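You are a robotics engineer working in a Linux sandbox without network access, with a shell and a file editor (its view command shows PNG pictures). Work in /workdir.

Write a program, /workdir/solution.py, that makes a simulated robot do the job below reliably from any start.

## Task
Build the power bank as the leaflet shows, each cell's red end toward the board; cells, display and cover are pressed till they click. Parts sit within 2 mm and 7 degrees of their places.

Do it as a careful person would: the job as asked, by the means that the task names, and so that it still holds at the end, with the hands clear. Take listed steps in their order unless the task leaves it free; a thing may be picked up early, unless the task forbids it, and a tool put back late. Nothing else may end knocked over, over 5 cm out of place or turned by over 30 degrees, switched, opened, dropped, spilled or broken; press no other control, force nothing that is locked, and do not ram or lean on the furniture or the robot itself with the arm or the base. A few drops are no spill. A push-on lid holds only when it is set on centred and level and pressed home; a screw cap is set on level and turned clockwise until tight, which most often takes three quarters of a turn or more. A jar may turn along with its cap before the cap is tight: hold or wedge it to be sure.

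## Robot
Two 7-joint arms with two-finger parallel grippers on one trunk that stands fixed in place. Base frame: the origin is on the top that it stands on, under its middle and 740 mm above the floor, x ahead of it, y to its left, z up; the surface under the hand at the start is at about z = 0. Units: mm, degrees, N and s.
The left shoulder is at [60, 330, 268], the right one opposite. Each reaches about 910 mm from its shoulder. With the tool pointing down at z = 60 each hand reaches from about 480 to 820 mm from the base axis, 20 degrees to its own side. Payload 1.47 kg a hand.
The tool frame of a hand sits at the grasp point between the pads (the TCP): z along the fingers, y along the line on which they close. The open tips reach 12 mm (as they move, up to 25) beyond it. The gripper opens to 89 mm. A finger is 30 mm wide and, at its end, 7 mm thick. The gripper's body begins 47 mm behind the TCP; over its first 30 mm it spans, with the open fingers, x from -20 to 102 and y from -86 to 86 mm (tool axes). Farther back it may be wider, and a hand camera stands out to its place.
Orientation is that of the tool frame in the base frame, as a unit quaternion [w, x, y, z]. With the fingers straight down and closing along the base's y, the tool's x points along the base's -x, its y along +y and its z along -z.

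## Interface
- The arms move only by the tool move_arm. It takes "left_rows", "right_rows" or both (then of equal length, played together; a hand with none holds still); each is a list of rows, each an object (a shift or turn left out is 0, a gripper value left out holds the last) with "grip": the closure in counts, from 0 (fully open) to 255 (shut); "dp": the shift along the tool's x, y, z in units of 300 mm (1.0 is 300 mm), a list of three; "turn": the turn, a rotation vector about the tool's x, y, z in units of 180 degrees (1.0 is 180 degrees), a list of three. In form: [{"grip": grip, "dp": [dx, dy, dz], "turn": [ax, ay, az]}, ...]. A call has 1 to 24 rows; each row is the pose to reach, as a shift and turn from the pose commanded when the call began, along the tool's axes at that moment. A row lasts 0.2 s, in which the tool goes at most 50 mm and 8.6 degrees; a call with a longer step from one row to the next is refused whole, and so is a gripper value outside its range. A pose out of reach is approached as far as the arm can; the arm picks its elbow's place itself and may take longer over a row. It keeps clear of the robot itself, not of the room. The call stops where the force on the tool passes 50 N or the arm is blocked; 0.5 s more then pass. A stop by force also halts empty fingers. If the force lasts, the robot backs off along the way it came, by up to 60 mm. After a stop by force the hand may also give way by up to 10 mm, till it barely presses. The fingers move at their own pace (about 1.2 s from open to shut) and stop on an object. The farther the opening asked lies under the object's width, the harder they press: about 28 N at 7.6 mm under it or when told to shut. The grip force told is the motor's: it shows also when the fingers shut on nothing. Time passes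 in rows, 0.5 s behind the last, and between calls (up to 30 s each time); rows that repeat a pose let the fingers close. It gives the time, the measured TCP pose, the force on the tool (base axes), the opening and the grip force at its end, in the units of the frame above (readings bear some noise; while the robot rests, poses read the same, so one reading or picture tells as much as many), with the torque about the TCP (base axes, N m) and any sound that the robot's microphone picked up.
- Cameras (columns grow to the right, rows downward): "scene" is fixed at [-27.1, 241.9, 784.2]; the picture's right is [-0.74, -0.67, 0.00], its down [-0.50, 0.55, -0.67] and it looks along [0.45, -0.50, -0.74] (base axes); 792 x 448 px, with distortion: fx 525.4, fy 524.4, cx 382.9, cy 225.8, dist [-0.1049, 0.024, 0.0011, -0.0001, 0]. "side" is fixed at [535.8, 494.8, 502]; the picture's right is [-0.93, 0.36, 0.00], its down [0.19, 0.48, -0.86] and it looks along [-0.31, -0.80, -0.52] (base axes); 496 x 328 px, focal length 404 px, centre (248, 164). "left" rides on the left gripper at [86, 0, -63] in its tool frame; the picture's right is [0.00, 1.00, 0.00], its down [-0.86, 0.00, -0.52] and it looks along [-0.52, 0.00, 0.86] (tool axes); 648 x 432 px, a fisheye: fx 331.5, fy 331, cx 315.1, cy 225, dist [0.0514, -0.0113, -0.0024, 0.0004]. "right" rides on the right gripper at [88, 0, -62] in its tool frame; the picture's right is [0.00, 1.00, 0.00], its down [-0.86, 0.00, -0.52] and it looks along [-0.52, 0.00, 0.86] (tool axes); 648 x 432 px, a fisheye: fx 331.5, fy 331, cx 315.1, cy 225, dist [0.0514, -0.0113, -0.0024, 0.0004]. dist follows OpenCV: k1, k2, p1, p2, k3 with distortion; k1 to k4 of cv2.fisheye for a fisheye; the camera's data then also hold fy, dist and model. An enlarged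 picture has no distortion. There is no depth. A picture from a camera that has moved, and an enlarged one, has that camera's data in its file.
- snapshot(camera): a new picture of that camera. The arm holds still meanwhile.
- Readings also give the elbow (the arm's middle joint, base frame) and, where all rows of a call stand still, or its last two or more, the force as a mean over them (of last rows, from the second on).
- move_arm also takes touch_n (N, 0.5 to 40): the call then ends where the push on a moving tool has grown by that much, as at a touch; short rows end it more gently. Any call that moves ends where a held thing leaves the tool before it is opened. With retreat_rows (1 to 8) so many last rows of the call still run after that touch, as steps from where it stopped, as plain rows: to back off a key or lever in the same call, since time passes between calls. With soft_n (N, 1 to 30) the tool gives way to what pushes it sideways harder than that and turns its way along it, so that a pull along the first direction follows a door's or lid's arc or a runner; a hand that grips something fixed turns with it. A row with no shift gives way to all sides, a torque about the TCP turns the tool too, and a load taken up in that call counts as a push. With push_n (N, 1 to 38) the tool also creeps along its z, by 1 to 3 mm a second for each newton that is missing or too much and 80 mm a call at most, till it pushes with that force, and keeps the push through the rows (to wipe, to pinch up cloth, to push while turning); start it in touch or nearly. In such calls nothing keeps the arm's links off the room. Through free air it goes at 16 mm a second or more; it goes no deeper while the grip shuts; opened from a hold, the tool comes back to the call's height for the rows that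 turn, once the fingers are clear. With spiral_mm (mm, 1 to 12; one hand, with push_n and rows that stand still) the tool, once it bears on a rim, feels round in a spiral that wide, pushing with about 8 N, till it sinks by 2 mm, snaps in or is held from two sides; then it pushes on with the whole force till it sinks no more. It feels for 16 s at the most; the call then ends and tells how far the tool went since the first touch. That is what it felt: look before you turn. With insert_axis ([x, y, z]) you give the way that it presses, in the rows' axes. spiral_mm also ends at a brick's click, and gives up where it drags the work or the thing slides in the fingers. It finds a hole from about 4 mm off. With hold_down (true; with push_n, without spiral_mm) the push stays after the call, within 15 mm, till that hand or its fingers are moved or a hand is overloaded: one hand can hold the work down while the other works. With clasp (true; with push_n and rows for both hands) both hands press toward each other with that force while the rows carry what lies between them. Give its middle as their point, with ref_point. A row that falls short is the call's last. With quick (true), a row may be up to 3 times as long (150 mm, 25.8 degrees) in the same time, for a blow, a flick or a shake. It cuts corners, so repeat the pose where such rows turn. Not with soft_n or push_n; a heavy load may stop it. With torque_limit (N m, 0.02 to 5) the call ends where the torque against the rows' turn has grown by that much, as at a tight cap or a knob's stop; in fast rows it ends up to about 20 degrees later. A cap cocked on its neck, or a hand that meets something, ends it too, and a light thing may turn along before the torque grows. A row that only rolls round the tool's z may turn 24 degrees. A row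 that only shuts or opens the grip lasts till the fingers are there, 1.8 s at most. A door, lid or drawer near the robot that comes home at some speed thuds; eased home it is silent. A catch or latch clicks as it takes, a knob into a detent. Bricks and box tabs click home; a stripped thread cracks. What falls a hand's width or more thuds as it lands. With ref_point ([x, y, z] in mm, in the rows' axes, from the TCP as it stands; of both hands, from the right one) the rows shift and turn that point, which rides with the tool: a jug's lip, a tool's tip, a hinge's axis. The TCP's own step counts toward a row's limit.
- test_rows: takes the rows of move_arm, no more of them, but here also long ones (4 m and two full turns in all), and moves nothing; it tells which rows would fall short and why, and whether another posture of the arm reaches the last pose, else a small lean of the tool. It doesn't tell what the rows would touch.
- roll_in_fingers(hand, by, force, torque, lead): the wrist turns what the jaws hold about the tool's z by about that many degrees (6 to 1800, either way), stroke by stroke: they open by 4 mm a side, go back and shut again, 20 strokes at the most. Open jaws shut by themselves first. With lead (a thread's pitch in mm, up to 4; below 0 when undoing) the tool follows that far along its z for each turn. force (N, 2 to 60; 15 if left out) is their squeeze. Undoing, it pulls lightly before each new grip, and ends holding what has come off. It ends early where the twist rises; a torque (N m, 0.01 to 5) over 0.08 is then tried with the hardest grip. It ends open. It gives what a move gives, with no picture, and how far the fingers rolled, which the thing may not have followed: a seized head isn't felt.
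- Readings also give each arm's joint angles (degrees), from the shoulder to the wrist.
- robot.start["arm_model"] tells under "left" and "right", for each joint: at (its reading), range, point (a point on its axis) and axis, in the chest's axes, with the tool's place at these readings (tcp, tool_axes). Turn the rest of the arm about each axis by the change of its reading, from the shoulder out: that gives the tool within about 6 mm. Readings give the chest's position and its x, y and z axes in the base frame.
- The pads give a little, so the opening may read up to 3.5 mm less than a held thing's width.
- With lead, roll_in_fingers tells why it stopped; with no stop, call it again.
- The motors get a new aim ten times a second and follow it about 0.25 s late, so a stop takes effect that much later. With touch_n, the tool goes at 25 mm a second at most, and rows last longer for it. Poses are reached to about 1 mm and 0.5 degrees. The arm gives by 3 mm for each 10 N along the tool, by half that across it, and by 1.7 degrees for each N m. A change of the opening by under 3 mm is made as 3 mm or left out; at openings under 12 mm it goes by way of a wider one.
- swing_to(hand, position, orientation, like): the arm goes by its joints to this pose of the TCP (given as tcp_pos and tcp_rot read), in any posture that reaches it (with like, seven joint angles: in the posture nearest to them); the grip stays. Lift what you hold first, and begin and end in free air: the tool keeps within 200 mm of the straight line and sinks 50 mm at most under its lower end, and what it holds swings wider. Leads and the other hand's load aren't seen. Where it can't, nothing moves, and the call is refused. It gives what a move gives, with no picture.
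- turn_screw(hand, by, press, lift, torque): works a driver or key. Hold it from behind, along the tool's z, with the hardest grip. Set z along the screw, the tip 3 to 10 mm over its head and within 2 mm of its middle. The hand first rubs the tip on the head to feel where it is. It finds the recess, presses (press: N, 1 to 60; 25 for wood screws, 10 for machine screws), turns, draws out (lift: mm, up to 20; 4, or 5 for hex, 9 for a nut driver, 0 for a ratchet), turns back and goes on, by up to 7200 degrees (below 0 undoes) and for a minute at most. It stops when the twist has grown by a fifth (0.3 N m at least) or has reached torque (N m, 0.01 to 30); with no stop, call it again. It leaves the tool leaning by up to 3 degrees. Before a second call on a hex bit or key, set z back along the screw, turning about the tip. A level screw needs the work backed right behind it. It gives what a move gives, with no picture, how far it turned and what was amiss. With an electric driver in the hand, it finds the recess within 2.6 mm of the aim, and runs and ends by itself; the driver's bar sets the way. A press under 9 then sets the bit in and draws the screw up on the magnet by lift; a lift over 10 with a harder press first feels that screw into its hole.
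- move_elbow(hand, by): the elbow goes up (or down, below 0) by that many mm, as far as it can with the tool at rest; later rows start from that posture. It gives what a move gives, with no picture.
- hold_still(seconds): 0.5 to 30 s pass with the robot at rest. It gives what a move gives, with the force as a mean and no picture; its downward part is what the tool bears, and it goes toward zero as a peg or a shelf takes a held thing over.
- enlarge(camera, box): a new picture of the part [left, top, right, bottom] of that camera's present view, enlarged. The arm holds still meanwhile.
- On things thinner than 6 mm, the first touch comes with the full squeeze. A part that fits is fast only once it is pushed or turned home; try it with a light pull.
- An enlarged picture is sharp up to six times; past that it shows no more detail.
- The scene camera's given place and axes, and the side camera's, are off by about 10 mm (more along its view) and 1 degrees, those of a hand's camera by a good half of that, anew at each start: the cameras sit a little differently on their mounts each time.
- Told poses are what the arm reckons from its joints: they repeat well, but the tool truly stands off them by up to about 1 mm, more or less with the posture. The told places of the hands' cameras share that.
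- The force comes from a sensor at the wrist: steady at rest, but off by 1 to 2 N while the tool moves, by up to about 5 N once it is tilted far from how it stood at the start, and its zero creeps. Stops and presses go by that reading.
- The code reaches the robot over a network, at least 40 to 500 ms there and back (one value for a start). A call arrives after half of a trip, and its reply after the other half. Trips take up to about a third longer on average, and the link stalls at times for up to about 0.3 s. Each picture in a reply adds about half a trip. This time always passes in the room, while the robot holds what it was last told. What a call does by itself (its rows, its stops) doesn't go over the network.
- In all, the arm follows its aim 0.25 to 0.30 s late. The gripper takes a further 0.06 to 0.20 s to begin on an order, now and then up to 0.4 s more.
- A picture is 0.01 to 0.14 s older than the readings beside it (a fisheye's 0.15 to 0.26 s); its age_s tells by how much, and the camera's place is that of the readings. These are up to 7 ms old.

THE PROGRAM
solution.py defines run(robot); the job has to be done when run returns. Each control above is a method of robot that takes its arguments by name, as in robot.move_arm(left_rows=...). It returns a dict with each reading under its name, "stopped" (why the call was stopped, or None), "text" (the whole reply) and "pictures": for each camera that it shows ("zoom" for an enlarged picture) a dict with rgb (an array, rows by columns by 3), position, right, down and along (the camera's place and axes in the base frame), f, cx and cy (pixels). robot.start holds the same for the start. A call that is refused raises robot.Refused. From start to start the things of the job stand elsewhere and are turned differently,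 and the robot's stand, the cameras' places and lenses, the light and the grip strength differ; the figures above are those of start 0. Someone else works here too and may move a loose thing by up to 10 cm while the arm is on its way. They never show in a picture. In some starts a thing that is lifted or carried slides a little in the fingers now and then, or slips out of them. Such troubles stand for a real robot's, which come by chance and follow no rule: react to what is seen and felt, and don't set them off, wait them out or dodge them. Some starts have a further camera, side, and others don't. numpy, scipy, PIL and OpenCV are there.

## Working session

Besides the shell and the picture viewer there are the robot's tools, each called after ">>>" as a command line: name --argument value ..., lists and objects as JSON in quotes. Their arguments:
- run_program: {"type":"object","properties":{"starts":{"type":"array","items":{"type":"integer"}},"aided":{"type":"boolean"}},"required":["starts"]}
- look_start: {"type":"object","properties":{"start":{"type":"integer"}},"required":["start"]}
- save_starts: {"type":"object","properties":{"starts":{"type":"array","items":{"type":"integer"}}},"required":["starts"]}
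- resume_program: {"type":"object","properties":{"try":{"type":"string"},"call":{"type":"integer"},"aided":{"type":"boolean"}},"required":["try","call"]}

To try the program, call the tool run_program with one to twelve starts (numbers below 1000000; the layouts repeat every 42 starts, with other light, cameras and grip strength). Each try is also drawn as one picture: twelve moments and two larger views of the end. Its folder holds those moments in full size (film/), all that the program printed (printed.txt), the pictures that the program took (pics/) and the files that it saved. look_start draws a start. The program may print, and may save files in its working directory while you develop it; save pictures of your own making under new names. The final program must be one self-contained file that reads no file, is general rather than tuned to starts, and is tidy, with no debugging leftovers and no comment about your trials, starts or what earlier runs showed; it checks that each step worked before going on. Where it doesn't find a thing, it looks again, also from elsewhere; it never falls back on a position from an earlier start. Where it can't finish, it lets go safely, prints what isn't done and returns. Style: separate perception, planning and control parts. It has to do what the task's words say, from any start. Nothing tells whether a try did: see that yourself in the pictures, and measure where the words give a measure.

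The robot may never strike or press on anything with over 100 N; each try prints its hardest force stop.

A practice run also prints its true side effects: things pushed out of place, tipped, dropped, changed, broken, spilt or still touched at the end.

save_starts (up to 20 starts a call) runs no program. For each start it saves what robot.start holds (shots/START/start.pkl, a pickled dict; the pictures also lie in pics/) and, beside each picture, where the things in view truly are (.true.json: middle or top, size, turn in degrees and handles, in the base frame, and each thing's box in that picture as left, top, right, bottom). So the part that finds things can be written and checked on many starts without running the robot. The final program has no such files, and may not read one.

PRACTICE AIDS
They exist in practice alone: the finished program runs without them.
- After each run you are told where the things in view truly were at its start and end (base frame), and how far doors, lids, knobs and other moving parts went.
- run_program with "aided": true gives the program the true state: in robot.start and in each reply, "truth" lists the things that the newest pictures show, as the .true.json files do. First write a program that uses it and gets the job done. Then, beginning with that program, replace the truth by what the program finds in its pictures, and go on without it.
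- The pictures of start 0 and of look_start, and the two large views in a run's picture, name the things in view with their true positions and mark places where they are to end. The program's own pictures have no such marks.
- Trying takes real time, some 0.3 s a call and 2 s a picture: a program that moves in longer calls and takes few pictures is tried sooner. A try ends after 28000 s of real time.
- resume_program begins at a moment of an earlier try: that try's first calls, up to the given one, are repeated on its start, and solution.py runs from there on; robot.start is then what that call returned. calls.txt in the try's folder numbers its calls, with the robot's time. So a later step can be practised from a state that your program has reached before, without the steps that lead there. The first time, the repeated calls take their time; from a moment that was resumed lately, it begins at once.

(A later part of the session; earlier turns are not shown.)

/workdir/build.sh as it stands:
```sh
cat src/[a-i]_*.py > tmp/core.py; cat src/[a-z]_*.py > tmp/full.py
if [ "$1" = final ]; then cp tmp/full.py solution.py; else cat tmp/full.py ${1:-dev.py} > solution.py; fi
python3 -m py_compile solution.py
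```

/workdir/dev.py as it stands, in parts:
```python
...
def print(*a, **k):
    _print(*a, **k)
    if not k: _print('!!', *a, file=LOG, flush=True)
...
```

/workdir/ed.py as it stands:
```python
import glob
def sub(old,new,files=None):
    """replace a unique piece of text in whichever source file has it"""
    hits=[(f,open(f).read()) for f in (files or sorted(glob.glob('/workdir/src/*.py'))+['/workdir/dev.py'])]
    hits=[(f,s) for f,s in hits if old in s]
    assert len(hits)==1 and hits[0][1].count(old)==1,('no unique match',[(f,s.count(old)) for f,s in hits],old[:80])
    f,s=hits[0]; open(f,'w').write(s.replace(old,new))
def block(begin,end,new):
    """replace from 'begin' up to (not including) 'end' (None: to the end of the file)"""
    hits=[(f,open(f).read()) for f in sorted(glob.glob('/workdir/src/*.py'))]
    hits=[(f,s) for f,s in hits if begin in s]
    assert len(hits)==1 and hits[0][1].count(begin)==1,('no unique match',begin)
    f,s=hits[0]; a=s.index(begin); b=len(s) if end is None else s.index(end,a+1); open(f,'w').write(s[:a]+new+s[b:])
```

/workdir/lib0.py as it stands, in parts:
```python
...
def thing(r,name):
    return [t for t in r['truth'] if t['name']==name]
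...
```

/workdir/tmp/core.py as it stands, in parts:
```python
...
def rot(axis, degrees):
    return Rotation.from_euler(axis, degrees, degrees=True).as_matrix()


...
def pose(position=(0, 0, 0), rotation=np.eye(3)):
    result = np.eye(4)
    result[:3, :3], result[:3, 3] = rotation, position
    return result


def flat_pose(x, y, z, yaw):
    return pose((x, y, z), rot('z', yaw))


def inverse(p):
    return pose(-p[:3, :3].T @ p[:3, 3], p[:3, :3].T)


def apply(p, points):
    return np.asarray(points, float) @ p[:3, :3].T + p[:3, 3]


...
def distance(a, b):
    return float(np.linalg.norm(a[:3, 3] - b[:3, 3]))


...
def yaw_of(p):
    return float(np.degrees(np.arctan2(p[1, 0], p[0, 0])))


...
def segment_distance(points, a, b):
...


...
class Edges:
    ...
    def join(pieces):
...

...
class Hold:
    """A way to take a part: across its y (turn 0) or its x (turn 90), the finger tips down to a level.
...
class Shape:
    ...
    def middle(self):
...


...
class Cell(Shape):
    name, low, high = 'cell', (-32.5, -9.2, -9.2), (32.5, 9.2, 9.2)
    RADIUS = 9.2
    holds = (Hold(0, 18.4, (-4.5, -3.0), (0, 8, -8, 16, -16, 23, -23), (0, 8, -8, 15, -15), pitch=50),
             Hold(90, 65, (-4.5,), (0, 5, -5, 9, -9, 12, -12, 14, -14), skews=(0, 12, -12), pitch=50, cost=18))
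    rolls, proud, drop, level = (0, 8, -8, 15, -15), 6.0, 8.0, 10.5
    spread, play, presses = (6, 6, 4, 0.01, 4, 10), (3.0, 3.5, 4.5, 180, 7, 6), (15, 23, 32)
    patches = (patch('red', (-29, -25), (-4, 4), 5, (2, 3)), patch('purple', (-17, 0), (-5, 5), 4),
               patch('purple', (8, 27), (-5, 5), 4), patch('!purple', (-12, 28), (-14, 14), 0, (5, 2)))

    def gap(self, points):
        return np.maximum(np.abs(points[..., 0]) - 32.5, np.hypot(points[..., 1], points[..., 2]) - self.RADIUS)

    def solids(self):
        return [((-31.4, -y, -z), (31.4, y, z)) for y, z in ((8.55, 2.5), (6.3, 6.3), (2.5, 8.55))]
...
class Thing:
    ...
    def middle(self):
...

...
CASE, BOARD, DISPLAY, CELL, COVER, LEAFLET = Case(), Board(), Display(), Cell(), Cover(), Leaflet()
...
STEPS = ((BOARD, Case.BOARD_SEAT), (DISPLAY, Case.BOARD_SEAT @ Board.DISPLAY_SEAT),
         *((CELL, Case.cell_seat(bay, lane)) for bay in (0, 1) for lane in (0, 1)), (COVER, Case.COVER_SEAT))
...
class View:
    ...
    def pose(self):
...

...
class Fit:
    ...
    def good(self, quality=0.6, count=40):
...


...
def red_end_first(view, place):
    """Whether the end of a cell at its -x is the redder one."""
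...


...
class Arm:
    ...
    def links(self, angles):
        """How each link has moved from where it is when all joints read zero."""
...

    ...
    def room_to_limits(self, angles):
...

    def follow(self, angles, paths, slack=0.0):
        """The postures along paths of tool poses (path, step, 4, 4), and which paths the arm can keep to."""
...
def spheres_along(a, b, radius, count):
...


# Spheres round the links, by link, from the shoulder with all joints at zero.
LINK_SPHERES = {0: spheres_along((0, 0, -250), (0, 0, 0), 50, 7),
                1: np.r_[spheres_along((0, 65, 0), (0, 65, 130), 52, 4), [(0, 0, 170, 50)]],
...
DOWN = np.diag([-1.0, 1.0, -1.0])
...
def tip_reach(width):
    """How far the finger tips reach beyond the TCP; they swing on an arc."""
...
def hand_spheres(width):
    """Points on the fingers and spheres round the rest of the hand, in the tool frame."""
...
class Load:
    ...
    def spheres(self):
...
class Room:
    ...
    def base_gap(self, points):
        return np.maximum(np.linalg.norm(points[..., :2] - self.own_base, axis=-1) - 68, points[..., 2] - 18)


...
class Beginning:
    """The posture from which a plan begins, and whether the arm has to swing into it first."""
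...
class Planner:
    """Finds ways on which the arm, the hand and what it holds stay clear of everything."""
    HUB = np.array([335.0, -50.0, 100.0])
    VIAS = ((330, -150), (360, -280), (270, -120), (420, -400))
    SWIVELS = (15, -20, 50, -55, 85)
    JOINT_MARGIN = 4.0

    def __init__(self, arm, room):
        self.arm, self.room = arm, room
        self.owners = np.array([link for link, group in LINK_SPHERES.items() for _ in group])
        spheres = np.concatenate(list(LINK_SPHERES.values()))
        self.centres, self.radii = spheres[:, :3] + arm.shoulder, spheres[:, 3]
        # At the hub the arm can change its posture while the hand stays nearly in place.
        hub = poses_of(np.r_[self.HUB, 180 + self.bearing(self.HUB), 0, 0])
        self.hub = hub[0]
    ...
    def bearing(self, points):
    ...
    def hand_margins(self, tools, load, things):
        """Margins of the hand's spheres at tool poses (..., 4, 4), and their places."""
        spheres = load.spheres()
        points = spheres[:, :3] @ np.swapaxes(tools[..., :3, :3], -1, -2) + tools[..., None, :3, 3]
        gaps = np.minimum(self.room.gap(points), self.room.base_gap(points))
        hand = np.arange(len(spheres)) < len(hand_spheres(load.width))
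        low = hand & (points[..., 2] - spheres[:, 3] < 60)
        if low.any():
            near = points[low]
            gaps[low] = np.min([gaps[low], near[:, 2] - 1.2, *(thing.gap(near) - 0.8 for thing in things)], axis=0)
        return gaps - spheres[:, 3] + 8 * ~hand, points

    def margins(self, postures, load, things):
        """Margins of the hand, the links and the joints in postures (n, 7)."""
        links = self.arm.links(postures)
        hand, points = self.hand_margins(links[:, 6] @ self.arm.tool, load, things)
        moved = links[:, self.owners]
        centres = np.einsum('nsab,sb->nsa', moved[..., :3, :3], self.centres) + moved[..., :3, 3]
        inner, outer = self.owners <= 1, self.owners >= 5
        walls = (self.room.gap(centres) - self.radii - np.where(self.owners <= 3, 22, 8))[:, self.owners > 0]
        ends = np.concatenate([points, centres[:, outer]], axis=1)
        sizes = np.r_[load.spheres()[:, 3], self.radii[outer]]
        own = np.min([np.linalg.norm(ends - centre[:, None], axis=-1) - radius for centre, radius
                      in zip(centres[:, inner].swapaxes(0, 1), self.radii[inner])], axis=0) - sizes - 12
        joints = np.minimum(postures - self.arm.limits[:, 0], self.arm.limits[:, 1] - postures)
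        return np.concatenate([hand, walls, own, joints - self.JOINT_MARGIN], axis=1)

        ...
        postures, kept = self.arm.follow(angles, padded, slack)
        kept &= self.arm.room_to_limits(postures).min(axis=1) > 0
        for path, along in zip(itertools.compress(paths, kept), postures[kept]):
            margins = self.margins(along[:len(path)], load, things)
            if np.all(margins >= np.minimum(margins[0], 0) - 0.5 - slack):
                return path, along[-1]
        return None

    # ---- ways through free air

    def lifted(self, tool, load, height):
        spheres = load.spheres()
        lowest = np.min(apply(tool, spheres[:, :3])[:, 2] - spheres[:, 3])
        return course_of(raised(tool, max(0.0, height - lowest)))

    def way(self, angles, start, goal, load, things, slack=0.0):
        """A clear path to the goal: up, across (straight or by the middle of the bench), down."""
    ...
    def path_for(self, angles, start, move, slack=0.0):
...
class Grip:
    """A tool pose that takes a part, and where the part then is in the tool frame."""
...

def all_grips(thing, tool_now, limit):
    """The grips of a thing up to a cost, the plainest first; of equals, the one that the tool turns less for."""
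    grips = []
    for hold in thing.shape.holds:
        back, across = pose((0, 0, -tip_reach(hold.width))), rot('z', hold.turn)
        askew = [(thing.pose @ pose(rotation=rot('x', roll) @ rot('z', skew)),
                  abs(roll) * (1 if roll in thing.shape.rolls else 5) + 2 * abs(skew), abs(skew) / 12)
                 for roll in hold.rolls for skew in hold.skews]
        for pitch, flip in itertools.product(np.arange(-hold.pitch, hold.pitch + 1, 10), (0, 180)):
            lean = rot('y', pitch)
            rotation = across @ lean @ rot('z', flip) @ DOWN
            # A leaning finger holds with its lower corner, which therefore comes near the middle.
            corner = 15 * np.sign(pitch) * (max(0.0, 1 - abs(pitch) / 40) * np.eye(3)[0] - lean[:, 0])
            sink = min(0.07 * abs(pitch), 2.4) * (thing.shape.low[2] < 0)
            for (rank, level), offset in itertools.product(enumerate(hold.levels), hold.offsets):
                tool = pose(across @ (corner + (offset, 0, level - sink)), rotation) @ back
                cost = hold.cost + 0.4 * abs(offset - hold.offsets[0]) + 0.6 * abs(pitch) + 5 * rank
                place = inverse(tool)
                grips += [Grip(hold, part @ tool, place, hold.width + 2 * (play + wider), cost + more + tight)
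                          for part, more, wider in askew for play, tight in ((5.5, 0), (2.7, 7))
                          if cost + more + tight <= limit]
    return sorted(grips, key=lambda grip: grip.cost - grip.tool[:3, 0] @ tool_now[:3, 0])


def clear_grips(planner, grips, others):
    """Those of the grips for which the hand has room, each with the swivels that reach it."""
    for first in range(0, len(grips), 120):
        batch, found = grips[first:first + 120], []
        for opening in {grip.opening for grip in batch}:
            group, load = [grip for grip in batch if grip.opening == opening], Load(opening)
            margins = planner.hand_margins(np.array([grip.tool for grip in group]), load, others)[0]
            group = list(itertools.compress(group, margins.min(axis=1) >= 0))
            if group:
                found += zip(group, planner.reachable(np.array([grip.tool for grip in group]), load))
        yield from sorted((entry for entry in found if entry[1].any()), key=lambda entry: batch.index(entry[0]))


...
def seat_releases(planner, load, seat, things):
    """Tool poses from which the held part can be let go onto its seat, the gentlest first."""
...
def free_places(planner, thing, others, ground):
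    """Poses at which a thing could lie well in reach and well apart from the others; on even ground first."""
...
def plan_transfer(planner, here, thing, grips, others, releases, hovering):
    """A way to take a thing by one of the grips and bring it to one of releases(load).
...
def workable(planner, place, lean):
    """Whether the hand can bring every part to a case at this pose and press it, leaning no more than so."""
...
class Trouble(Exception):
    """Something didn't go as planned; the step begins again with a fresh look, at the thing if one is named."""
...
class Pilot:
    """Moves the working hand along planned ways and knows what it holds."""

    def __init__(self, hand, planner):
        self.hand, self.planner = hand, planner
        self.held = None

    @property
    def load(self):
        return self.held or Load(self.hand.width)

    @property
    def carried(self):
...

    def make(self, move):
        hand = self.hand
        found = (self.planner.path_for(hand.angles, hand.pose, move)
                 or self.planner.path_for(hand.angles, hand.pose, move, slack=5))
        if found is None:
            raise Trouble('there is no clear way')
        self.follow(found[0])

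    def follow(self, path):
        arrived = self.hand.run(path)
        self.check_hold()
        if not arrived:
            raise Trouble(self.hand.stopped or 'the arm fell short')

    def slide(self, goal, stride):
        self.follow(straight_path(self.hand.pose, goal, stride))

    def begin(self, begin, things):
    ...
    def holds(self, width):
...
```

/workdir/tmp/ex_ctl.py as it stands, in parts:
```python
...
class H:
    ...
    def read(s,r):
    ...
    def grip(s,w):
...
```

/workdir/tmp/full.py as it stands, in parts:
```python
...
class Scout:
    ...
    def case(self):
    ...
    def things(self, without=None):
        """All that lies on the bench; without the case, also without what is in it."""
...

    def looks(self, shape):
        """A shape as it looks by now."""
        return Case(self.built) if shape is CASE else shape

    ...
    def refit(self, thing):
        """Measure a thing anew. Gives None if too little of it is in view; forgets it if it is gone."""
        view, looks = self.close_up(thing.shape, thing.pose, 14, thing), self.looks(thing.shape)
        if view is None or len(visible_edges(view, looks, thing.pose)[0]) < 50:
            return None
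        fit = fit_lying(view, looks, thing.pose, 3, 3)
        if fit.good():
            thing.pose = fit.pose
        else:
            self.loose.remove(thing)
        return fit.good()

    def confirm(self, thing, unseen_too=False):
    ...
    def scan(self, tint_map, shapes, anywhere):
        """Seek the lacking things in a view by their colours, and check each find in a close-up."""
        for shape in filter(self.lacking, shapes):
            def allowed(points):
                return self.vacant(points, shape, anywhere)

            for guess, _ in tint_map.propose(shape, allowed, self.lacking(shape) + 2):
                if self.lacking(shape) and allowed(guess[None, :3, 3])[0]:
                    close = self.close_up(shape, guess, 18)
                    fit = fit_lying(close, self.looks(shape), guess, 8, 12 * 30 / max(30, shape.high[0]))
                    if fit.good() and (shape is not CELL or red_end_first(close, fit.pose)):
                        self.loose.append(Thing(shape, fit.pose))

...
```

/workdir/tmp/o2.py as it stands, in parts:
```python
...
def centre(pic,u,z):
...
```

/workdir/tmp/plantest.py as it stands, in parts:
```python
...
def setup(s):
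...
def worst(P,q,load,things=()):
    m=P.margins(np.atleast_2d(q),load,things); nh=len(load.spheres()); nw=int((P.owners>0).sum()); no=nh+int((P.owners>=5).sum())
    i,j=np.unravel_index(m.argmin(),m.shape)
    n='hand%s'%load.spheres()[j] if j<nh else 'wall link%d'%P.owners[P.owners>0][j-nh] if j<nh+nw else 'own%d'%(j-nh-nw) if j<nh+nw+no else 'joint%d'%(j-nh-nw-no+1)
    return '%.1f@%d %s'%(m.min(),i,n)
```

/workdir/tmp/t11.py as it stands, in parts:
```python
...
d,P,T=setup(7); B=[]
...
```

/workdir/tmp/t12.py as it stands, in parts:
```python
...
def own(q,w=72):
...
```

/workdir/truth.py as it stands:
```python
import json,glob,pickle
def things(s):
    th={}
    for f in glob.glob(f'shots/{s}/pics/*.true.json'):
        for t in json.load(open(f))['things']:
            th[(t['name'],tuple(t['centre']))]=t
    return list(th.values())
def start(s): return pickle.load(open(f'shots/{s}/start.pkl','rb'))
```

```bash
cd /workdir && cat > tmp/t14.py <<'E'
import sys; sys.path.insert(0,'tmp')
from t12 import *
for b in B:
    o=own(b['q'],b['w']); S=hand_spheres(b['w']); p=apply(b['tool'],S[:,:3])-np.r_[P.arm.shoulder[:2],0]
    b.update(p=p,S=S,o=o,ok=o[1,4]>18 and b['q'][3]<179 and o['st']>10 and abs(b['q'][6])<169 and b['short']<7.1)
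G=[b for b in B if b['ok']]; print(len(G),len(B), collections.Counter(b['short'] for b in B))
def grp(S): return np.where(S[:,3]==0,0,np.where(S[:,3]==17,1,np.where(S[:,3]==18,2,np.where(S[:,3]==22,3,4))))
def gap(b,x): return segment_distance(b['p'],x[:3],x[3:6])-x[6]-b['S'][:,3]-np.r_[0,x[7:]][grp(b['S'])]
x0=np.r_[16,0,55,10,0,90,69,0,0,0,0.]
def res(x): 
    e=np.array([gap(b,x).min() for b in G]); return np.r_[np.where(e>0,0.5*e,e),0.03*(x-x0)]
x=least_squares(res,x0,loss='soft_l1').x; print(x)
e=np.array([gap(b,x).min() for b in G]); print(np.percentile(e,[0,5,25,50,75,90,95,100]))
e=np.array([gap(b,x).min() for b in B]); print('all',np.percentile(e,[0,5,25,50,75,90,95,100]))
for b in sorted(B,key=lambda b:gap(b,x).min()):
    g=gap(b,x); i=g.argmin()
    if g[i]<-4 or (g[i]>3 and b['ok']): print('%.1f'%g[i],b['S'][i],b['p'][i].round(),b['q'].round(),np.array(list(b['o'].values())).round().astype(int),b['short'])
E
OMP_NUM_THREADS=1 python3 tmp/t14.py
```

```text
108 305 Counter({7.0: 82, 4.0: 59, 5.0: 51, 6.0: 46, 10.0: 24, 8.0: 19, 9.0: 19, 3.0: 5})
[16.8 -0.  57.  16.4  1.  80.6 67.7 -2.5 -2.3  9.1  0. ]
[-5.  -2.9 -0.3  0.7  2.7  5.1  8.9 89.5]
all [-10.6  -2.9  -0.2   1.3   5.1  20.6  35.4  89.5]
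-10.6 [ 94.   0. -81.  22.] [ 37.  75. 124.] [  16.  -30.   24.  181.   11.   48. -154.] [100  31  19  43  32 200  13  80 285 206 157   1] 7.0
-8.8 [ 94.   0. -81.  22.] [ 36.  74. 129.] [  16.  -32.   24.  181.   12.   51. -154.] [100  30  19  43  32 200  12  76 284 206 157   1] 6.0
-8.2 [  0.  -49.7 -45.5  18. ] [ 82.  31. 101.] [ 37. -37.  25. 181. -17.  61. -38.] [ 99  45  16  41  29 199  20  73 275 203 130   5] 6.0
-5.0 [ 94.   0. -81.  22.] [ 91.  33. 127.] [-27. -27.  26. 179.  43.  46. 161.] [106  23  24  54  39 202  26  82 289 206 172   1] 7.0
-4.9 [  0.  -53.  -30.2  17. ] [93. -7. 90.] [   1.  -58.   -8.  187.    5.   61. -135.] [ 85   6  33  14  36 193  24  63 270 203 158   1] 8.0
-4.8 [  0.   49.7 -45.5  18. ] [ 88.  26. 102.] [-33. -57.  77. 173.  39.  72.  96.] [121  52  -6  84  22 210  24  53 276 200  80   2] 6.0
-4.5 [15.  35.8 18.   0. ] [47. 41. 19.] [-42. -48. 105. 160.  35.  74. 147.] [156 116  36 143  87 228  11  51 261 199  62   2] 6.0
-4.4 [  0.  -49.7 -45.5  18. ] [ 72.  44. 117.] [  7. -37.  61. 173.   2.  70. -42.] [121  76   6  86  32 210  18  58 275 200 121   5] 4.0
-4.0 [  0.   49.8 -45.6  18. ] [83. 44. 61.] [ 24. -11.   8. 173.  20.  57.   7.] [121  63  62  84  85 210  18 100 288 205 138   7] 5.0
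3.1 [  0.  -49.5 -45.4  18. ] [95. 32. 98.] [ -20.  -39.   27.  179.   42.   68. -159.] [105  22  21  53  37 202  33  52 274 202 167   1] 4.0
3.2 [-15.   35.8  18.    0. ] [60. 52. 34.] [ 44. -10.  42. 170.   2.  60.   8.] [130  90  34 101  64 214  17  86 289 204  42   7] 4.0
3.3 [ 94.   0. -81.  22.] [ 52.  63. 154.] [-18. -58.  92. 164.  49.  84. 133.] [146  92  20 132  65 223  10  45 249 193  51   3] 4.0
3.4 [  0.  -65.5 -59.6  18. ] [ 70.  49. 129.] [ -17.  -39.   30.  178.   44.   72. -138.] [109  28  22  60  40 204  18  59 272 201 152   7] 4.0
3.5 [15.  21.4 24.7  0. ] [ 80. -20.  31.] [-94. -48. 105. 155.  33.  78. 125.] [170 142  52 171 114 235  33  63 279 197 145   2] 7.0
3.6 [-15.   42.8  18.    0. ] [71. 36. 28.] [ 17.  -8.  25. 167.  10.  60.   1.] [136  97  62 114  95 218  30 102 292 204 121   7] 5.0
3.7 [ 94.   0. -81.  22.] [ 53.  64. 152.] [-18. -58.  93. 163.  49.  84. 133.] [147  93  22 134  67 223  12  46 251 194  49   3] 6.0
3.8 [15.  21.6 24.7  0. ] [51. 62. 46.] [  4. -53.  88. 164.  36.  77. 111.] [145  97  22 131  64 222  31  66 281 197  50   7] 4.0
4.2 [15.  36.2 17.8  0. ] [85. 22. 77.] [-14. -26.   3. 170.   4.  70. 158.] [128  87  77  99 105 214  13  70 254 200 163   1] 7.0
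4.2 [15.  21.4 24.7  0. ] [88.  8. 48.] [-14. -20.   3. 170.   4.  64. 157.] [128  87  77  99 105 214  19  83 270 202 163   1] 5.0
4.4 [ 94.   0. -81.  22.] [ 93. -20. 146.] [-85. -45.  94. 161.  44.  79. 128.] [152 105  30 145  78 226  23  54 268 197 129   2] 5.0
4.6 [15.  43.2 17.8  0. ] [84. 13. 34.] [ -2.   9.   7. 156.  -9.  67. 166.] [168 153 114 172 172 234  37 130 274 201 158   1] 5.0
5.0 [-15.   43.2  17.8   0. ] [85. -6. 33.] [  2. -14.  19. 171.   6.  56.  20.] [127  83  57  96  84 213  37 105 291 205 157   1] 4.0
5.1 [ 15.  -35.8  18.    0. ] [78. 39. 65.] [-11. -62.  81. 164.  42.  91. 133.] [144  92  22 129  63 222   6  11 225 187  69   3] 7.0
5.8 [  0.  -65.5 -59.6  18. ] [82. 61. 89.] [ -19.  -20.   38.  175.   51.   55. -141.] [115  36  19  72  42 207  35  85 289 206 139   7] 7.0
6.2 [ 15.  -21.2  24.7   0. ] [49. 59. 26.] [ -8. -48.  93. 163.  42.  78. 156.] [149 100  26 137  70 224  19  46 248 197  51   7] 6.0
7.6 [ 94.   0. -81.  22.] [ 92. -20. 152.] [-83. -45.  92. 162.  43.  80. 129.] [152 104  29 143  76 226  23  48 265 196 124   2] 4.0
8.5 [ 94.   0. -81.  22.] [ 84.  56. 144.] [-31. -58.  91. 164.  48.  72. 145.] [144  89  18 129  62 222  28  60 269 200  61   3] 5.0
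9.1 [ 15.  -35.6  18.1   0. ] [63. 57. 35.] [ -8. -48.  93. 162.  42.  78. 156.] [149 101  26 138  71 224  20  45 247 197  51   7] 7.0
9.3 [ 94.   0. -81.  22.] [ 84.  56. 145.] [-31. -58.  91. 164.  48.  73. 145.] [144  89  19 129  62 222  28  59 268 200  61   3] 5.0
14.6 [15.  21.4 24.7  0. ] [82. 50. 64.] [-19. -66.  75. 167.  39.  86. 144.] [138  83  18 117  54 219  11  11 228 192  72   3] 7.0
20.6 [ 15.  -21.2  24.7   0. ] [59. 79. 82.] [ -3. -52.  79. 158.  33.  89. 155.] [161 126  41 161  96 231  42   4 218 189  65   4] 7.0
88.9 [ 94.   0. -81.  22.] [ 31. 182. 129.] [-17. -64.  86. 160.  72.  81. 163.] [156 101  29 150  83 228 113 109 267 196  44   3] 7.0
89.5 [ 94.   0. -81.  22.] [ 31. 182. 131.] [-17. -64.  85. 160.  71.  81. 163.] [156 101  29 150  84 228 113 108 266 196  36   7] 7.0
```

```bash
cd /workdir && cat > tmp/t15.py <<'E'
import sys; sys.path.insert(0,'tmp')
from t12 import *
def pole(q):
    L=P.arm.links(np.array([q],float))[0]; c=np.array([apply(L[o],p) for o,p in zip(P.owners,P.centres)])
    g=segment_distance(c, (0, 0, 110), (-170, 0, 820)) - 28-P.radii; i=np.where(P.owners>1,g,999).argmin(); return g[i],i,c[i]
out=[]
for m in moves:
    if m['path'] is None: continue
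    post,k=P.arm.follow(m['a0'],m['path'][None]); out.append((pole(m['a1']),np.abs(m['a1']-post[0,-1]).max(),m['a1'],own(m['a1'])[1,4]))
for o in sorted(out,key=lambda o:o[0][0])[:14]: print('%.0f'%o[0][0],o[0][1],o[0][2].round(),'dev %.1f'%o[1],o[2].round(),'%.0f'%o[3])
for i,m in enumerate(moves):
    if np.abs(m['a1']-[-16,-69,70,165,53,74,47]).max()<1.5 and m['path'] is not None:
        post,k=P.arm.follow(m['a0'],m['path'][None])
        for q in post[0]: print(q,'%.0f'%own(q)[1,4],'%.0f'%pole(q)[0])
E
OMP_NUM_THREADS=1 python3 tmp/t15.py
```

```text
12 16 [-31. -82. 419.] dev 0.2 [-21. -53.  92. 143.  27.  81. 107.] 82
18 16 [ -5. -67. 434.] dev 0.4 [-28. -49.  94. 138.  31.  89. 157.] 96
21 13 [-87. -99. 384.] dev 0.4 [-47. -69.  77. 156.  48.  79.  57.] 46
21 17 [-21. -88. 356.] dev 0.5 [-11. -50.  93. 150.  15.  68. 119.] 62
25 17 [-10. -85. 372.] dev 0.5 [-11. -49.  90. 149.  20.  71. 124.] 65
26 17 [-17. -97. 288.] dev 0.3 [-15. -89.  86. 156.  53.  84.  55.] 44
26 22 [ 63. -34. 251.] dev 0.6 [ 12. -39.  81. 162.  -4.  55. 124.] 28
26 16 [ 15. -58. 430.] dev 0.7 [-33. -49.  95. 137.  29.  87. 155.] 100
27 13 [ -88. -105.  395.] dev 0.4 [-46. -67.  76. 154.  55.  78.  59.] 53
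28 16 [ -61. -107.  329.] dev 0.3 [-21. -90.  77. 159.  62.  93.  85.] 39
28 16 [ -65. -107.  326.] dev 0.2 [-20. -90.  77. 158.  61.  92.  80.] 40
29 13 [ -48. -105.  430.] dev 0.4 [-53. -60.  69. 158.  56.  84.  74.] 45
29 13 [-22. -95. 431.] dev 0.3 [-59. -56.  93. 152.  19.  68. 112.] 57
30 13 [ 36. -53. 375.] dev 0.2 [-74. -68.  92. 140.  36.  96.  80.] 91
[-20.9 -89.5  76.7 158.9  62.2  93.   84.8] 39 28
[-20.9 -88.2  76.3 159.7  61.8  91.6  77.5] 37 30
[-20.9 -86.8  75.9 160.5  61.4  90.1  70.2] 34 33
[-20.8 -85.4  75.4 161.3  61.   88.6  62.8] 31 36
[-20.8 -83.9  74.9 162.   60.6  87.1  55.5] 29 39
[-20.8 -82.5  74.3 162.8  60.1  85.6  48.2] 26 43
[-20.8 -81.   73.7 163.5  59.6  84.1  40.8] 24 46
```

```bash
cd /workdir && cat > tmp/e42.py <<'E'
from ed import *
# base capsule
sub('''        return np.maximum(np.linalg.norm(points[..., :2] - self.own_base, axis=-1) - 68, points[..., 2] - 18)
''','''        """Distance of points from the flange of the arm in use."""
        return np.maximum(np.linalg.norm(points[..., :2] - self.own_base, axis=-1) - 68, points[..., 2] - 18)

    def guard_gap(self, points):
        """Distance of points from the room that the arm keeps free round its own foot."""
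        return segment_distance(points - np.r_[self.own_base, 0], (16.5, 0, 57), (16.5, 0, 81)) - 71
''')
sub('''        low = hand & (points''','''        gaps = np.where(hand, np.minimum(gaps, self.room.guard_gap(points)), gaps)
        low = hand & (points''')
sub("spheres_along((0, 0, -250), (0, 0, 0), 50, 7)","spheres_along((0, 0, -250), (0, 0, 0), 54, 7)")
block('''    def margins(self, postures''','''    # ---- ways through free air''','''    def margins(self, postures, load, things, slack=0.0):
        """Margins of the hand, the links and the joints in postures (n, 7); the hand gets little of the slack."""
        links = self.arm.links(postures)
        hand, points = self.hand_margins(links[:, 6] @ self.arm.tool, load, things)
        moved = links[:, self.owners]
        centres = np.einsum('nsab,sb->nsa', moved[..., :3, :3], self.centres) + moved[..., :3, 3]
        walls = (self.room.gap(centres) - self.radii - np.where(self.owners <= 3, 22, 8))[:, self.owners > 0]
        inner, outer = self.owners <= 1, self.owners >= 4
        ends = np.concatenate([points, centres[:, outer]], axis=1)
        sizes = np.r_[load.spheres()[:, 3] + 12, self.radii[outer] + np.where(self.owners[outer] == 4, 28, 12)]
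        own = np.min([np.linalg.norm(ends - centre[:, None], axis=-1) - radius for centre, radius
                      in zip(centres[:, inner].swapaxes(0, 1), self.radii[inner])], axis=0) - sizes
        joints = np.minimum(postures - self.arm.limits[:, 0], self.arm.limits[:, 1] - postures) - self.JOINT_MARGINS
        # With the upper arm upright and the elbow bent sideways, the arm's choice can't be foreseen.
        singular = np.hypot(postures[:, [1]], np.abs(postures[:, [2]]) - 90) - 16
        return np.concatenate([hand + slack / 4, *(part + slack for part in (walls, own, joints, singular))], axis=1)

    def first_clear(self, angles, paths, load, things=(), slack=0.0):
        """The first of the paths that is clear and the posture at its end, or None.

        A margin that is short already at the start must not grow shorter."""
        length = max(map(len, paths))
        padded = np.array([path[np.minimum(np.arange(length), len(path) - 1)] for path in paths])
        postures, kept = self.arm.follow(angles, padded, slack)
        kept &= self.arm.room_to_limits(postures).min(axis=1) > 0
        for path, along in zip(itertools.compress(paths, kept), postures[kept]):
            margins = self.margins(along[:len(path)], load, things, slack)
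            if np.all(margins >= np.minimum(margins[0], 0) - 0.5):
                return path, along[-1]
        return None

''')
sub("    JOINT_MARGIN = 4.0\n","    JOINT_MARGINS = (7, 7, 7, 4, 7, 7, 8)\n")
block('''    def make(self, move):''','''    def follow(self, path):''','''    def make(self, move):
        """Make a move piece by piece, and plan anew if the arm takes a posture from which the rest isn't clear."""
        hand, planner, path = self.hand, self.planner, None
        for _ in range(40):
            if path is None or not planner.first_clear(hand.angles, [path], move.load, move.things, self.SLACK):
                found = (planner.path_for(hand.angles, hand.pose, move)
                         or planner.path_for(hand.angles, hand.pose, move, self.SLACK))
                if found is None:
                    break
                path = found[0]
            self.follow(path[:self.PIECE + 1])
            path = path[self.PIECE:]
            if len(path) < 2:
                return
        raise Trouble('there is no clear way')

''')
sub('''knows what it holds."""
''','''knows what it holds."""
    PIECE = 10     # rows after which the arm's posture is checked
    SLACK = 5.0    # how much of the planner's margins may be used up on the way
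''')
# duplicates
sub('''                    if fit.good() and (shape is not CELL or red_end_first(close, fit.pose)):
''','''                    if (fit.good() and not self.doubles(shape, fit.pose)
                            and (shape is not CELL or red_end_first(close, fit.pose))):
''')
sub('''        if fit.good():
            thing.pose = fit.pose
        else:
            self.loose.remove(thing)
        return fit.good()
''','''        if not fit.good() or self.doubles(thing.shape, fit.pose, thing):
            self.loose.remove(thing)
            return False
        thing.pose = fit.pose
        return True
''')
sub('''    def looks(self, shape):''','''    def doubles(self, shape, place, but=None):
        """Whether another thing of this shape is already known to lie there."""
        return any(thing.shape is shape and distance(thing.pose, place) < 12 for thing in self.things(but))

    def looks(self, shape):''')
sub("(0, 8, -8, 15, -15), 6.0, 8.0, 10.5","(0, 8, -8, 15, -15), 7.3, 7.0, 10.5")
sub("(3.0, 3.5, 4.5, 180, 7, 6)","(3.5, 3.5, 3.6, 180, 7, 6)")
E
PYTHONPATH=. python3 tmp/e42.py && sh build.sh && python3 - <<'E'
s=open('/workdir/tmp/plantest.py').read()
s=s.replace("no=nh+int((P.owners>=5).sum())","no=nh+int((P.owners>=4).sum())")
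open('/workdir/tmp/plantest.py','w').write(s)
E
cat > tmp/w5.py <<'E'
import sys; sys.path.insert(0,'tmp')
from plantest import *
class G:
    def evenness(s,p): return 1
def here_of(P): return Beginning(P.hub_postures[0],P.hub)
def can(P,thing,others,case,seat):
    here=here_of(P); rel=lambda load: seat_releases(P,load,case.pose@seat,others); t=time.time()
    for limit in (22,):
        p=plan_transfer(P,here,thing,all_grips(thing,P.hub,limit),others,rel,False)
        if p: return 'ok%.0f'%p.grip.cost
    places=free_places(P,thing,others,G())
    p=plan_transfer(P,here,thing,all_grips(thing,P.hub,np.inf),others,lambda load:[pl@inverse(load.place) for pl in places],False)
    if p: return 'shift%.0f%s'%(p.grip.cost,'e'*(p.grip.hold.turn==90))
    return 'NONE(%.0f,%.0f,%.0f)'%(*thing.pose[:2,3],yaw_of(thing.pose))
if __name__=='__main__':
  for s in map(int,sys.argv[1:]):
    d,P,T=setup(s); case=T['case'][0]; t=time.time(); out=['work %s'%[l for l in (0,10,20,30) if workable(P,case.pose,l)][:1]]
    al=[x for n in T if n!='leaflet' for x in T[n]]
    for n,k in (('board',0),('display',1),('cell',2),('cover',6)):
        for th in T.get(n,[]):
            oth=[x for x in al if x is not th and (n!='cover' or x is case)]
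            out.append(n[:4]+':'+can(P,th,oth,case,STEPS[k][1]))
    print(s,' '.join(out),'%.0fs'%(time.time()-t),flush=True)
E
(OMP_NUM_THREADS=1 timeout 560 python3 tmp/w5.py $(seq 0 15) > tmp/o1.txt 2>&1 & OMP_NUM_THREADS=1 timeout 560 python3 tmp/w5.py $(seq 16 31) > tmp/o2.txt 2>&1; wait); cat tmp/o1.txt tmp/o2.txt
```

```text
0 work [20] boar:ok8 disp:ok6 cell:ok8 cell:ok15 cell:shift20 cell:ok0 cove:ok0 12s
1 work [0] boar:ok2 disp:ok0 cell:shift31 cell:ok0 cell:ok0 cell:ok0 cove:ok0 9s
2 work [0] boar:ok0 disp:ok0 cell:ok0 cell:ok3 cell:ok12 cell:ok12 cove:ok0 5s
3 work [0] boar:ok0 disp:ok0 cell:ok0 cell:ok0 cell:ok0 cell:ok0 cove:ok12 5s
4 work [0] boar:ok0 disp:ok0 cell:ok0 cell:ok0 cell:ok6 cell:ok5 cove:ok0 5s
5 work [0] boar:ok0 disp:ok0 cell:ok0 cell:NONE(149,-394,-45) cell:ok14 cell:ok0 cove:ok0 6s
6 work [10] boar:ok6 disp:ok6 cell:ok12 cell:ok12 cell:ok0 cell:ok0 cove:ok0 12s
7 work [0] boar:ok0 disp:ok0 cell:ok6 cell:ok18 cell:ok0 cell:ok0 cove:ok0 5s
8 work [10] boar:ok6 disp:ok6 cell:ok0 cell:shift20e cell:ok20 cell:ok0 cove:ok0 10s
9 work [0] boar:ok0 disp:ok0 cell:ok0 cell:ok3 cell:shift36e cell:ok14 cove:ok0 22s
10 work [0] boar:ok0 disp:ok0 cell:ok14 cell:ok6 cell:ok0 cell:ok0 cove:ok6 6s
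11 work [0] boar:ok0 disp:ok0 cell:ok0 cell:ok0 cell:ok0 cell:ok12 cove:ok0 6s
12 work [0] boar:ok0 disp:ok0 cell:shift30 cell:ok3 cell:ok0 cell:ok12 cove:ok0 7s
13 work [0] boar:ok0 disp:ok0 cell:shift22e cell:ok0 cell:ok0 cell:shift23 cove:ok0 6s
14 work [10] boar:ok6 disp:ok6 cell:ok0 cell:ok0 cell:shift18 cell:ok0 cove:ok0 7s
15 work [0] boar:ok0 disp:ok0 cell:ok12 cell:ok0 cell:ok0 cell:ok12 cove:ok0 6s
16 work [30] boar:shift0 disp:shift0 cell:ok18 cell:shift27 cell:ok6 cell:ok6 cove:ok0 11s
17 work [0] boar:ok0 disp:ok0 cell:ok0 cell:ok12 cell:ok15 cell:ok17 cove:ok0 6s
18 work [0] boar:ok0 disp:ok0 cell:ok0 cell:shift27 cell:ok0 cell:ok0 cove:ok0 5s
19 work [0] boar:ok0 disp:ok0 cell:ok0 cell:ok6 cell:ok18 cell:ok9 cove:ok0 5s
20 work [0] boar:ok0 disp:ok0 cell:ok3 cell:ok12 cell:ok0 cell:ok0 cove:ok0 5s
21 work [20] boar:ok0 disp:ok0 cell:ok8 cell:ok3 cell:ok0 cell:ok6 cove:ok0 5s
22 work [0] boar:ok0 disp:ok0 cell:ok0 cell:shift30e cell:ok6 cell:ok12 cove:ok0 8s
23 work [0] boar:ok0 disp:ok0 cell:ok0 cell:ok6 cell:ok0 cell:ok0 cove:ok0 5s
24 work [0] boar:ok0 disp:ok0 cell:ok0 cell:ok18 cell:ok6 cell:ok3 cove:ok0 5s
25 work [0] boar:ok0 disp:ok0 cell:ok12 cell:ok12 cell:ok6 cell:ok12 cove:ok0 7s
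26 work [0] boar:ok0 disp:ok0 cell:ok0 cell:shift74e cell:ok18 cell:ok0 cove:ok0 7s
27 work [0] boar:ok0 disp:ok0 cell:ok0 cell:ok14 cell:ok0 cell:ok0 cove:ok0 5s
28 work [0] boar:ok0 disp:ok0 cell:ok11 cell:ok0 cell:ok8 cell:ok12 cove:ok0 7s
29 work [0] boar:ok12 disp:ok0 cell:ok0 cell:ok6 cell:ok12 cell:ok0 cove:ok0 9s
30 work [0] boar:ok0 disp:ok0 cell:ok0 cell:ok0 cell:ok0 cell:ok18 cove:ok0 4s
31 work [0] boar:ok0 disp:ok0 cell:ok0 cell:ok18 cell:ok6 cell:ok6 cove:shift52 6s
```

```bash
cd /workdir && cat > tmp/e43.py <<'E'
from ed import *
block('''def all_grips(''','''def clear_grips(''','''def skewed_extent(shape, hold, skew):
    """How much farther a part reaches toward each finger when the hand is skewed against it."""
    half, length = hold.width / 2, shape.high[1 if hold.turn else 0]
    c, s = np.cos(np.radians(skew)), abs(np.sin(np.radians(skew)))
    return round(min(half * c + length * s, (half + 15 * s) / c) - half)


def all_grips(thing, tool_now, limit):
    """The grips of a thing up to a cost, the plainest first; of equals, the one that the tool turns less for."""
    grips, shape = [], thing.shape
    for hold in shape.holds:
        back, across = pose((0, 0, -tip_reach(hold.width))), rot('z', hold.turn)
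        askew = [(rot('x', roll) @ rot('z', skew), abs(roll) * (1 if roll in shape.rolls else 5) + 2 * abs(skew),
                  skewed_extent(shape, hold, skew)) for roll in hold.rolls for skew in hold.skews]
        for pitch, flip in itertools.product(np.arange(-hold.pitch, hold.pitch + 1, 10), (0, 180)):
            lean = rot('y', pitch)
            rotation = across @ lean @ rot('z', flip) @ DOWN
            # A leaning finger holds with its lower corner, which therefore comes near the middle.
            corner = 15 * np.sign(pitch) * (max(0.0, 1 - abs(pitch) / 40) * np.eye(3)[0] - lean[:, 0])
            sink = min(0.07 * abs(pitch), 2.4) * (shape.low[2] < 0)
            for (rank, level), offset in itertools.product(enumerate(hold.levels), hold.offsets):
                tool = pose(across @ (corner + (offset, 0, level - sink)), rotation) @ back
                cost = hold.cost + 0.4 * abs(offset - hold.offsets[0]) + 0.6 * abs(pitch) + 5 * rank
                # The shutting fingers turn a skewed part about this point, till it is square to them.
                pivot, place = np.array((0 if hold.turn else offset, 0, 0)), inverse(tool)
                grips += [Grip(hold, thing.pose @ pose(pivot - turn @ pivot, turn) @ tool, place,
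                               hold.width + 2 * (play + wider), cost + more + tight)
                          for turn, more, wider in askew for play, tight in ((5.5, 0), (2.7, 7))
                          if cost + more + tight <= limit]
    return sorted(grips, key=lambda grip: grip.cost - grip.tool[:3, 0] @ tool_now[:3, 0])


''')
sub('''skews=(0, 12, -12), pitch=50, cost=18))''','''skews=(0, 12, -12), pitch=50, cost=18),
             Hold(0, 18.4, (-4.5,), (0, 12, -12, 22, -22), skews=(15, -15, 30, -30, 42, -42), pitch=50))''')
E
PYTHONPATH=. python3 tmp/e43.py && sh build.sh && OMP_NUM_THREADS=1 python3 tmp/w5.py 5 26
cat > tmp/w6.py <<'E'
import sys; sys.path.insert(0,'tmp')
from w5 import *
rng=np.random.default_rng(int(sys.argv[1])); d,P,T=setup(23); case=T['case'][0]; t0=time.time(); n=0; print(case.pose[:3,3],P.room.leaflet.pose[:3,3])
mode=sys.argv[2]
while time.time()-t0<270:
    if mode=='base':
        b=rng.uniform(-75,110); r=rng.uniform(100,160); x,y=P.arm.shoulder[:2]+r*np.array([np.cos(np.radians(b)),np.sin(np.radians(b))])
    else: x,y=rng.uniform(150,600),rng.uniform(-488,-440)
    th=Thing(CELL,flat_pose(x,y,9.2,rng.uniform(-180,180))); pts=apply(th.pose,[(u,0,0) for u in np.linspace(-32,32,9)])
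    if min(P.room.gap(pts).min()+3,P.room.base_gap(pts).min()+5)<9.2: continue
    r=can(P,th,[case],case,STEPS[2][1]); n+=1
    if 'NONE' in r or (r[0]=='s' and float(r[5:].strip('e'))>70): print(r,'(%.0f,%.0f) r%.0f b%.0f yaw%.0f'%(x,y,np.linalg.norm(th.pose[:2,3]-P.arm.shoulder[:2]),P.bearing(th.pose[:3,3]),(yaw_of(th.pose)+90)%180-90),flush=True)
print(n)
E
(OMP_NUM_THREADS=1 timeout 400 python3 tmp/w6.py 1 base > tmp/o1.txt 2>&1 & OMP_NUM_THREADS=1 timeout 400 python3 tmp/w6.py 2 wall > tmp/o2.txt 2>&1; wait); cat tmp/o1.txt tmp/o2.txt
```

```text
5 work [0] boar:ok0 disp:ok0 cell:ok0 cell:shift107 cell:ok14 cell:ok0 cove:ok0 8s
26 work [0] boar:ok0 disp:ok0 cell:ok0 cell:shift74e cell:ok18 cell:ok0 cove:ok0 8s
[ 362.  -138.     3.2] [631. -91.   0.]
NONE(110,-466,14) (110,-466) r145 b-70 yaw14
NONE(110,-452,-15) (110,-452) r132 b-68 yaw-15
NONE(122,-454,127) (122,-454) r138 b-63 yaw-53
shift84 (161,-440) r149 b-48 yaw66
NONE(141,-397,128) (141,-397) r105 b-40 yaw-52
NONE(107,-462,151) (107,-462) r140 b-70 yaw-29
NONE(92,-441,-28) (92,-441) r116 b-74 yaw-28
NONE(138,-443,-43) (138,-443) r138 b-55 yaw-43
NONE(115,-431,95) (115,-431) r115 b-61 yaw-85
NONE(125,-421,-78) (125,-421) r112 b-55 yaw-78
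NONE(31,-209,-74) (31,-209) r124 b104 yaw-74
shift72e (186,-427) r159 b-38 yaw-87
NONE(21,-221,126) (21,-221) r116 b110 yaw-54
NONE(136,-468,14) (136,-468) r158 b-61 yaw14
NONE(100,-434,63) (100,-434) r111 b-69 yaw63
shift84 (150,-425) r131 b-46 yaw52
NONE(104,-431,-111) (104,-431) r110 b-66 yaw69
shift84e (138,-425) r123 b-51 yaw-58
NONE(95,-428,167) (95,-428) r104 b-71 yaw-13
NONE(107,-422,-104) (107,-422) r103 b-63 yaw76
shift90 (163,-451) r159 b-50 yaw1
NONE(102,-425,-151) (102,-425) r104 b-66 yaw29
shift107 (155,-418) r129 b-43 yaw-45
NONE(35,-183,173) (35,-183) r149 b100 yaw-7
126
[ 362.  -138.     3.2] [631. -91.   0.]
NONE(195,-466,-4) (195,-466) r192 b-45 yaw-4
NONE(156,-474,-176) (156,-474) r173 b-56 yaw4
shift84 (151,-444) r147 b-51 yaw62
shift85e (260,-466) r241 b-34 yaw-52
shift126 (170,-458) r169 b-49 yaw-3
NONE(156,-444,-95) (156,-444) r149 b-50 yaw85
NONE(157,-445,142) (157,-445) r151 b-50 yaw-38
NONE(170,-454,97) (170,-454) r166 b-48 yaw-83
shift100 (151,-443) r145 b-51 yaw63
shift89 (216,-461) r203 b-40 yaw10
shift77e (263,-459) r240 b-32 yaw-61
shift84 (239,-458) r221 b-36 yaw-73
shift76e (210,-476) r209 b-44 yaw-2
shift74e (237,-448) r213 b-34 yaw-72
shift130 (151,-452) r152 b-53 yaw-10
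shift106 (167,-467) r174 b-52 yaw11
shift84 (159,-443) r150 b-49 yaw-5
223
```

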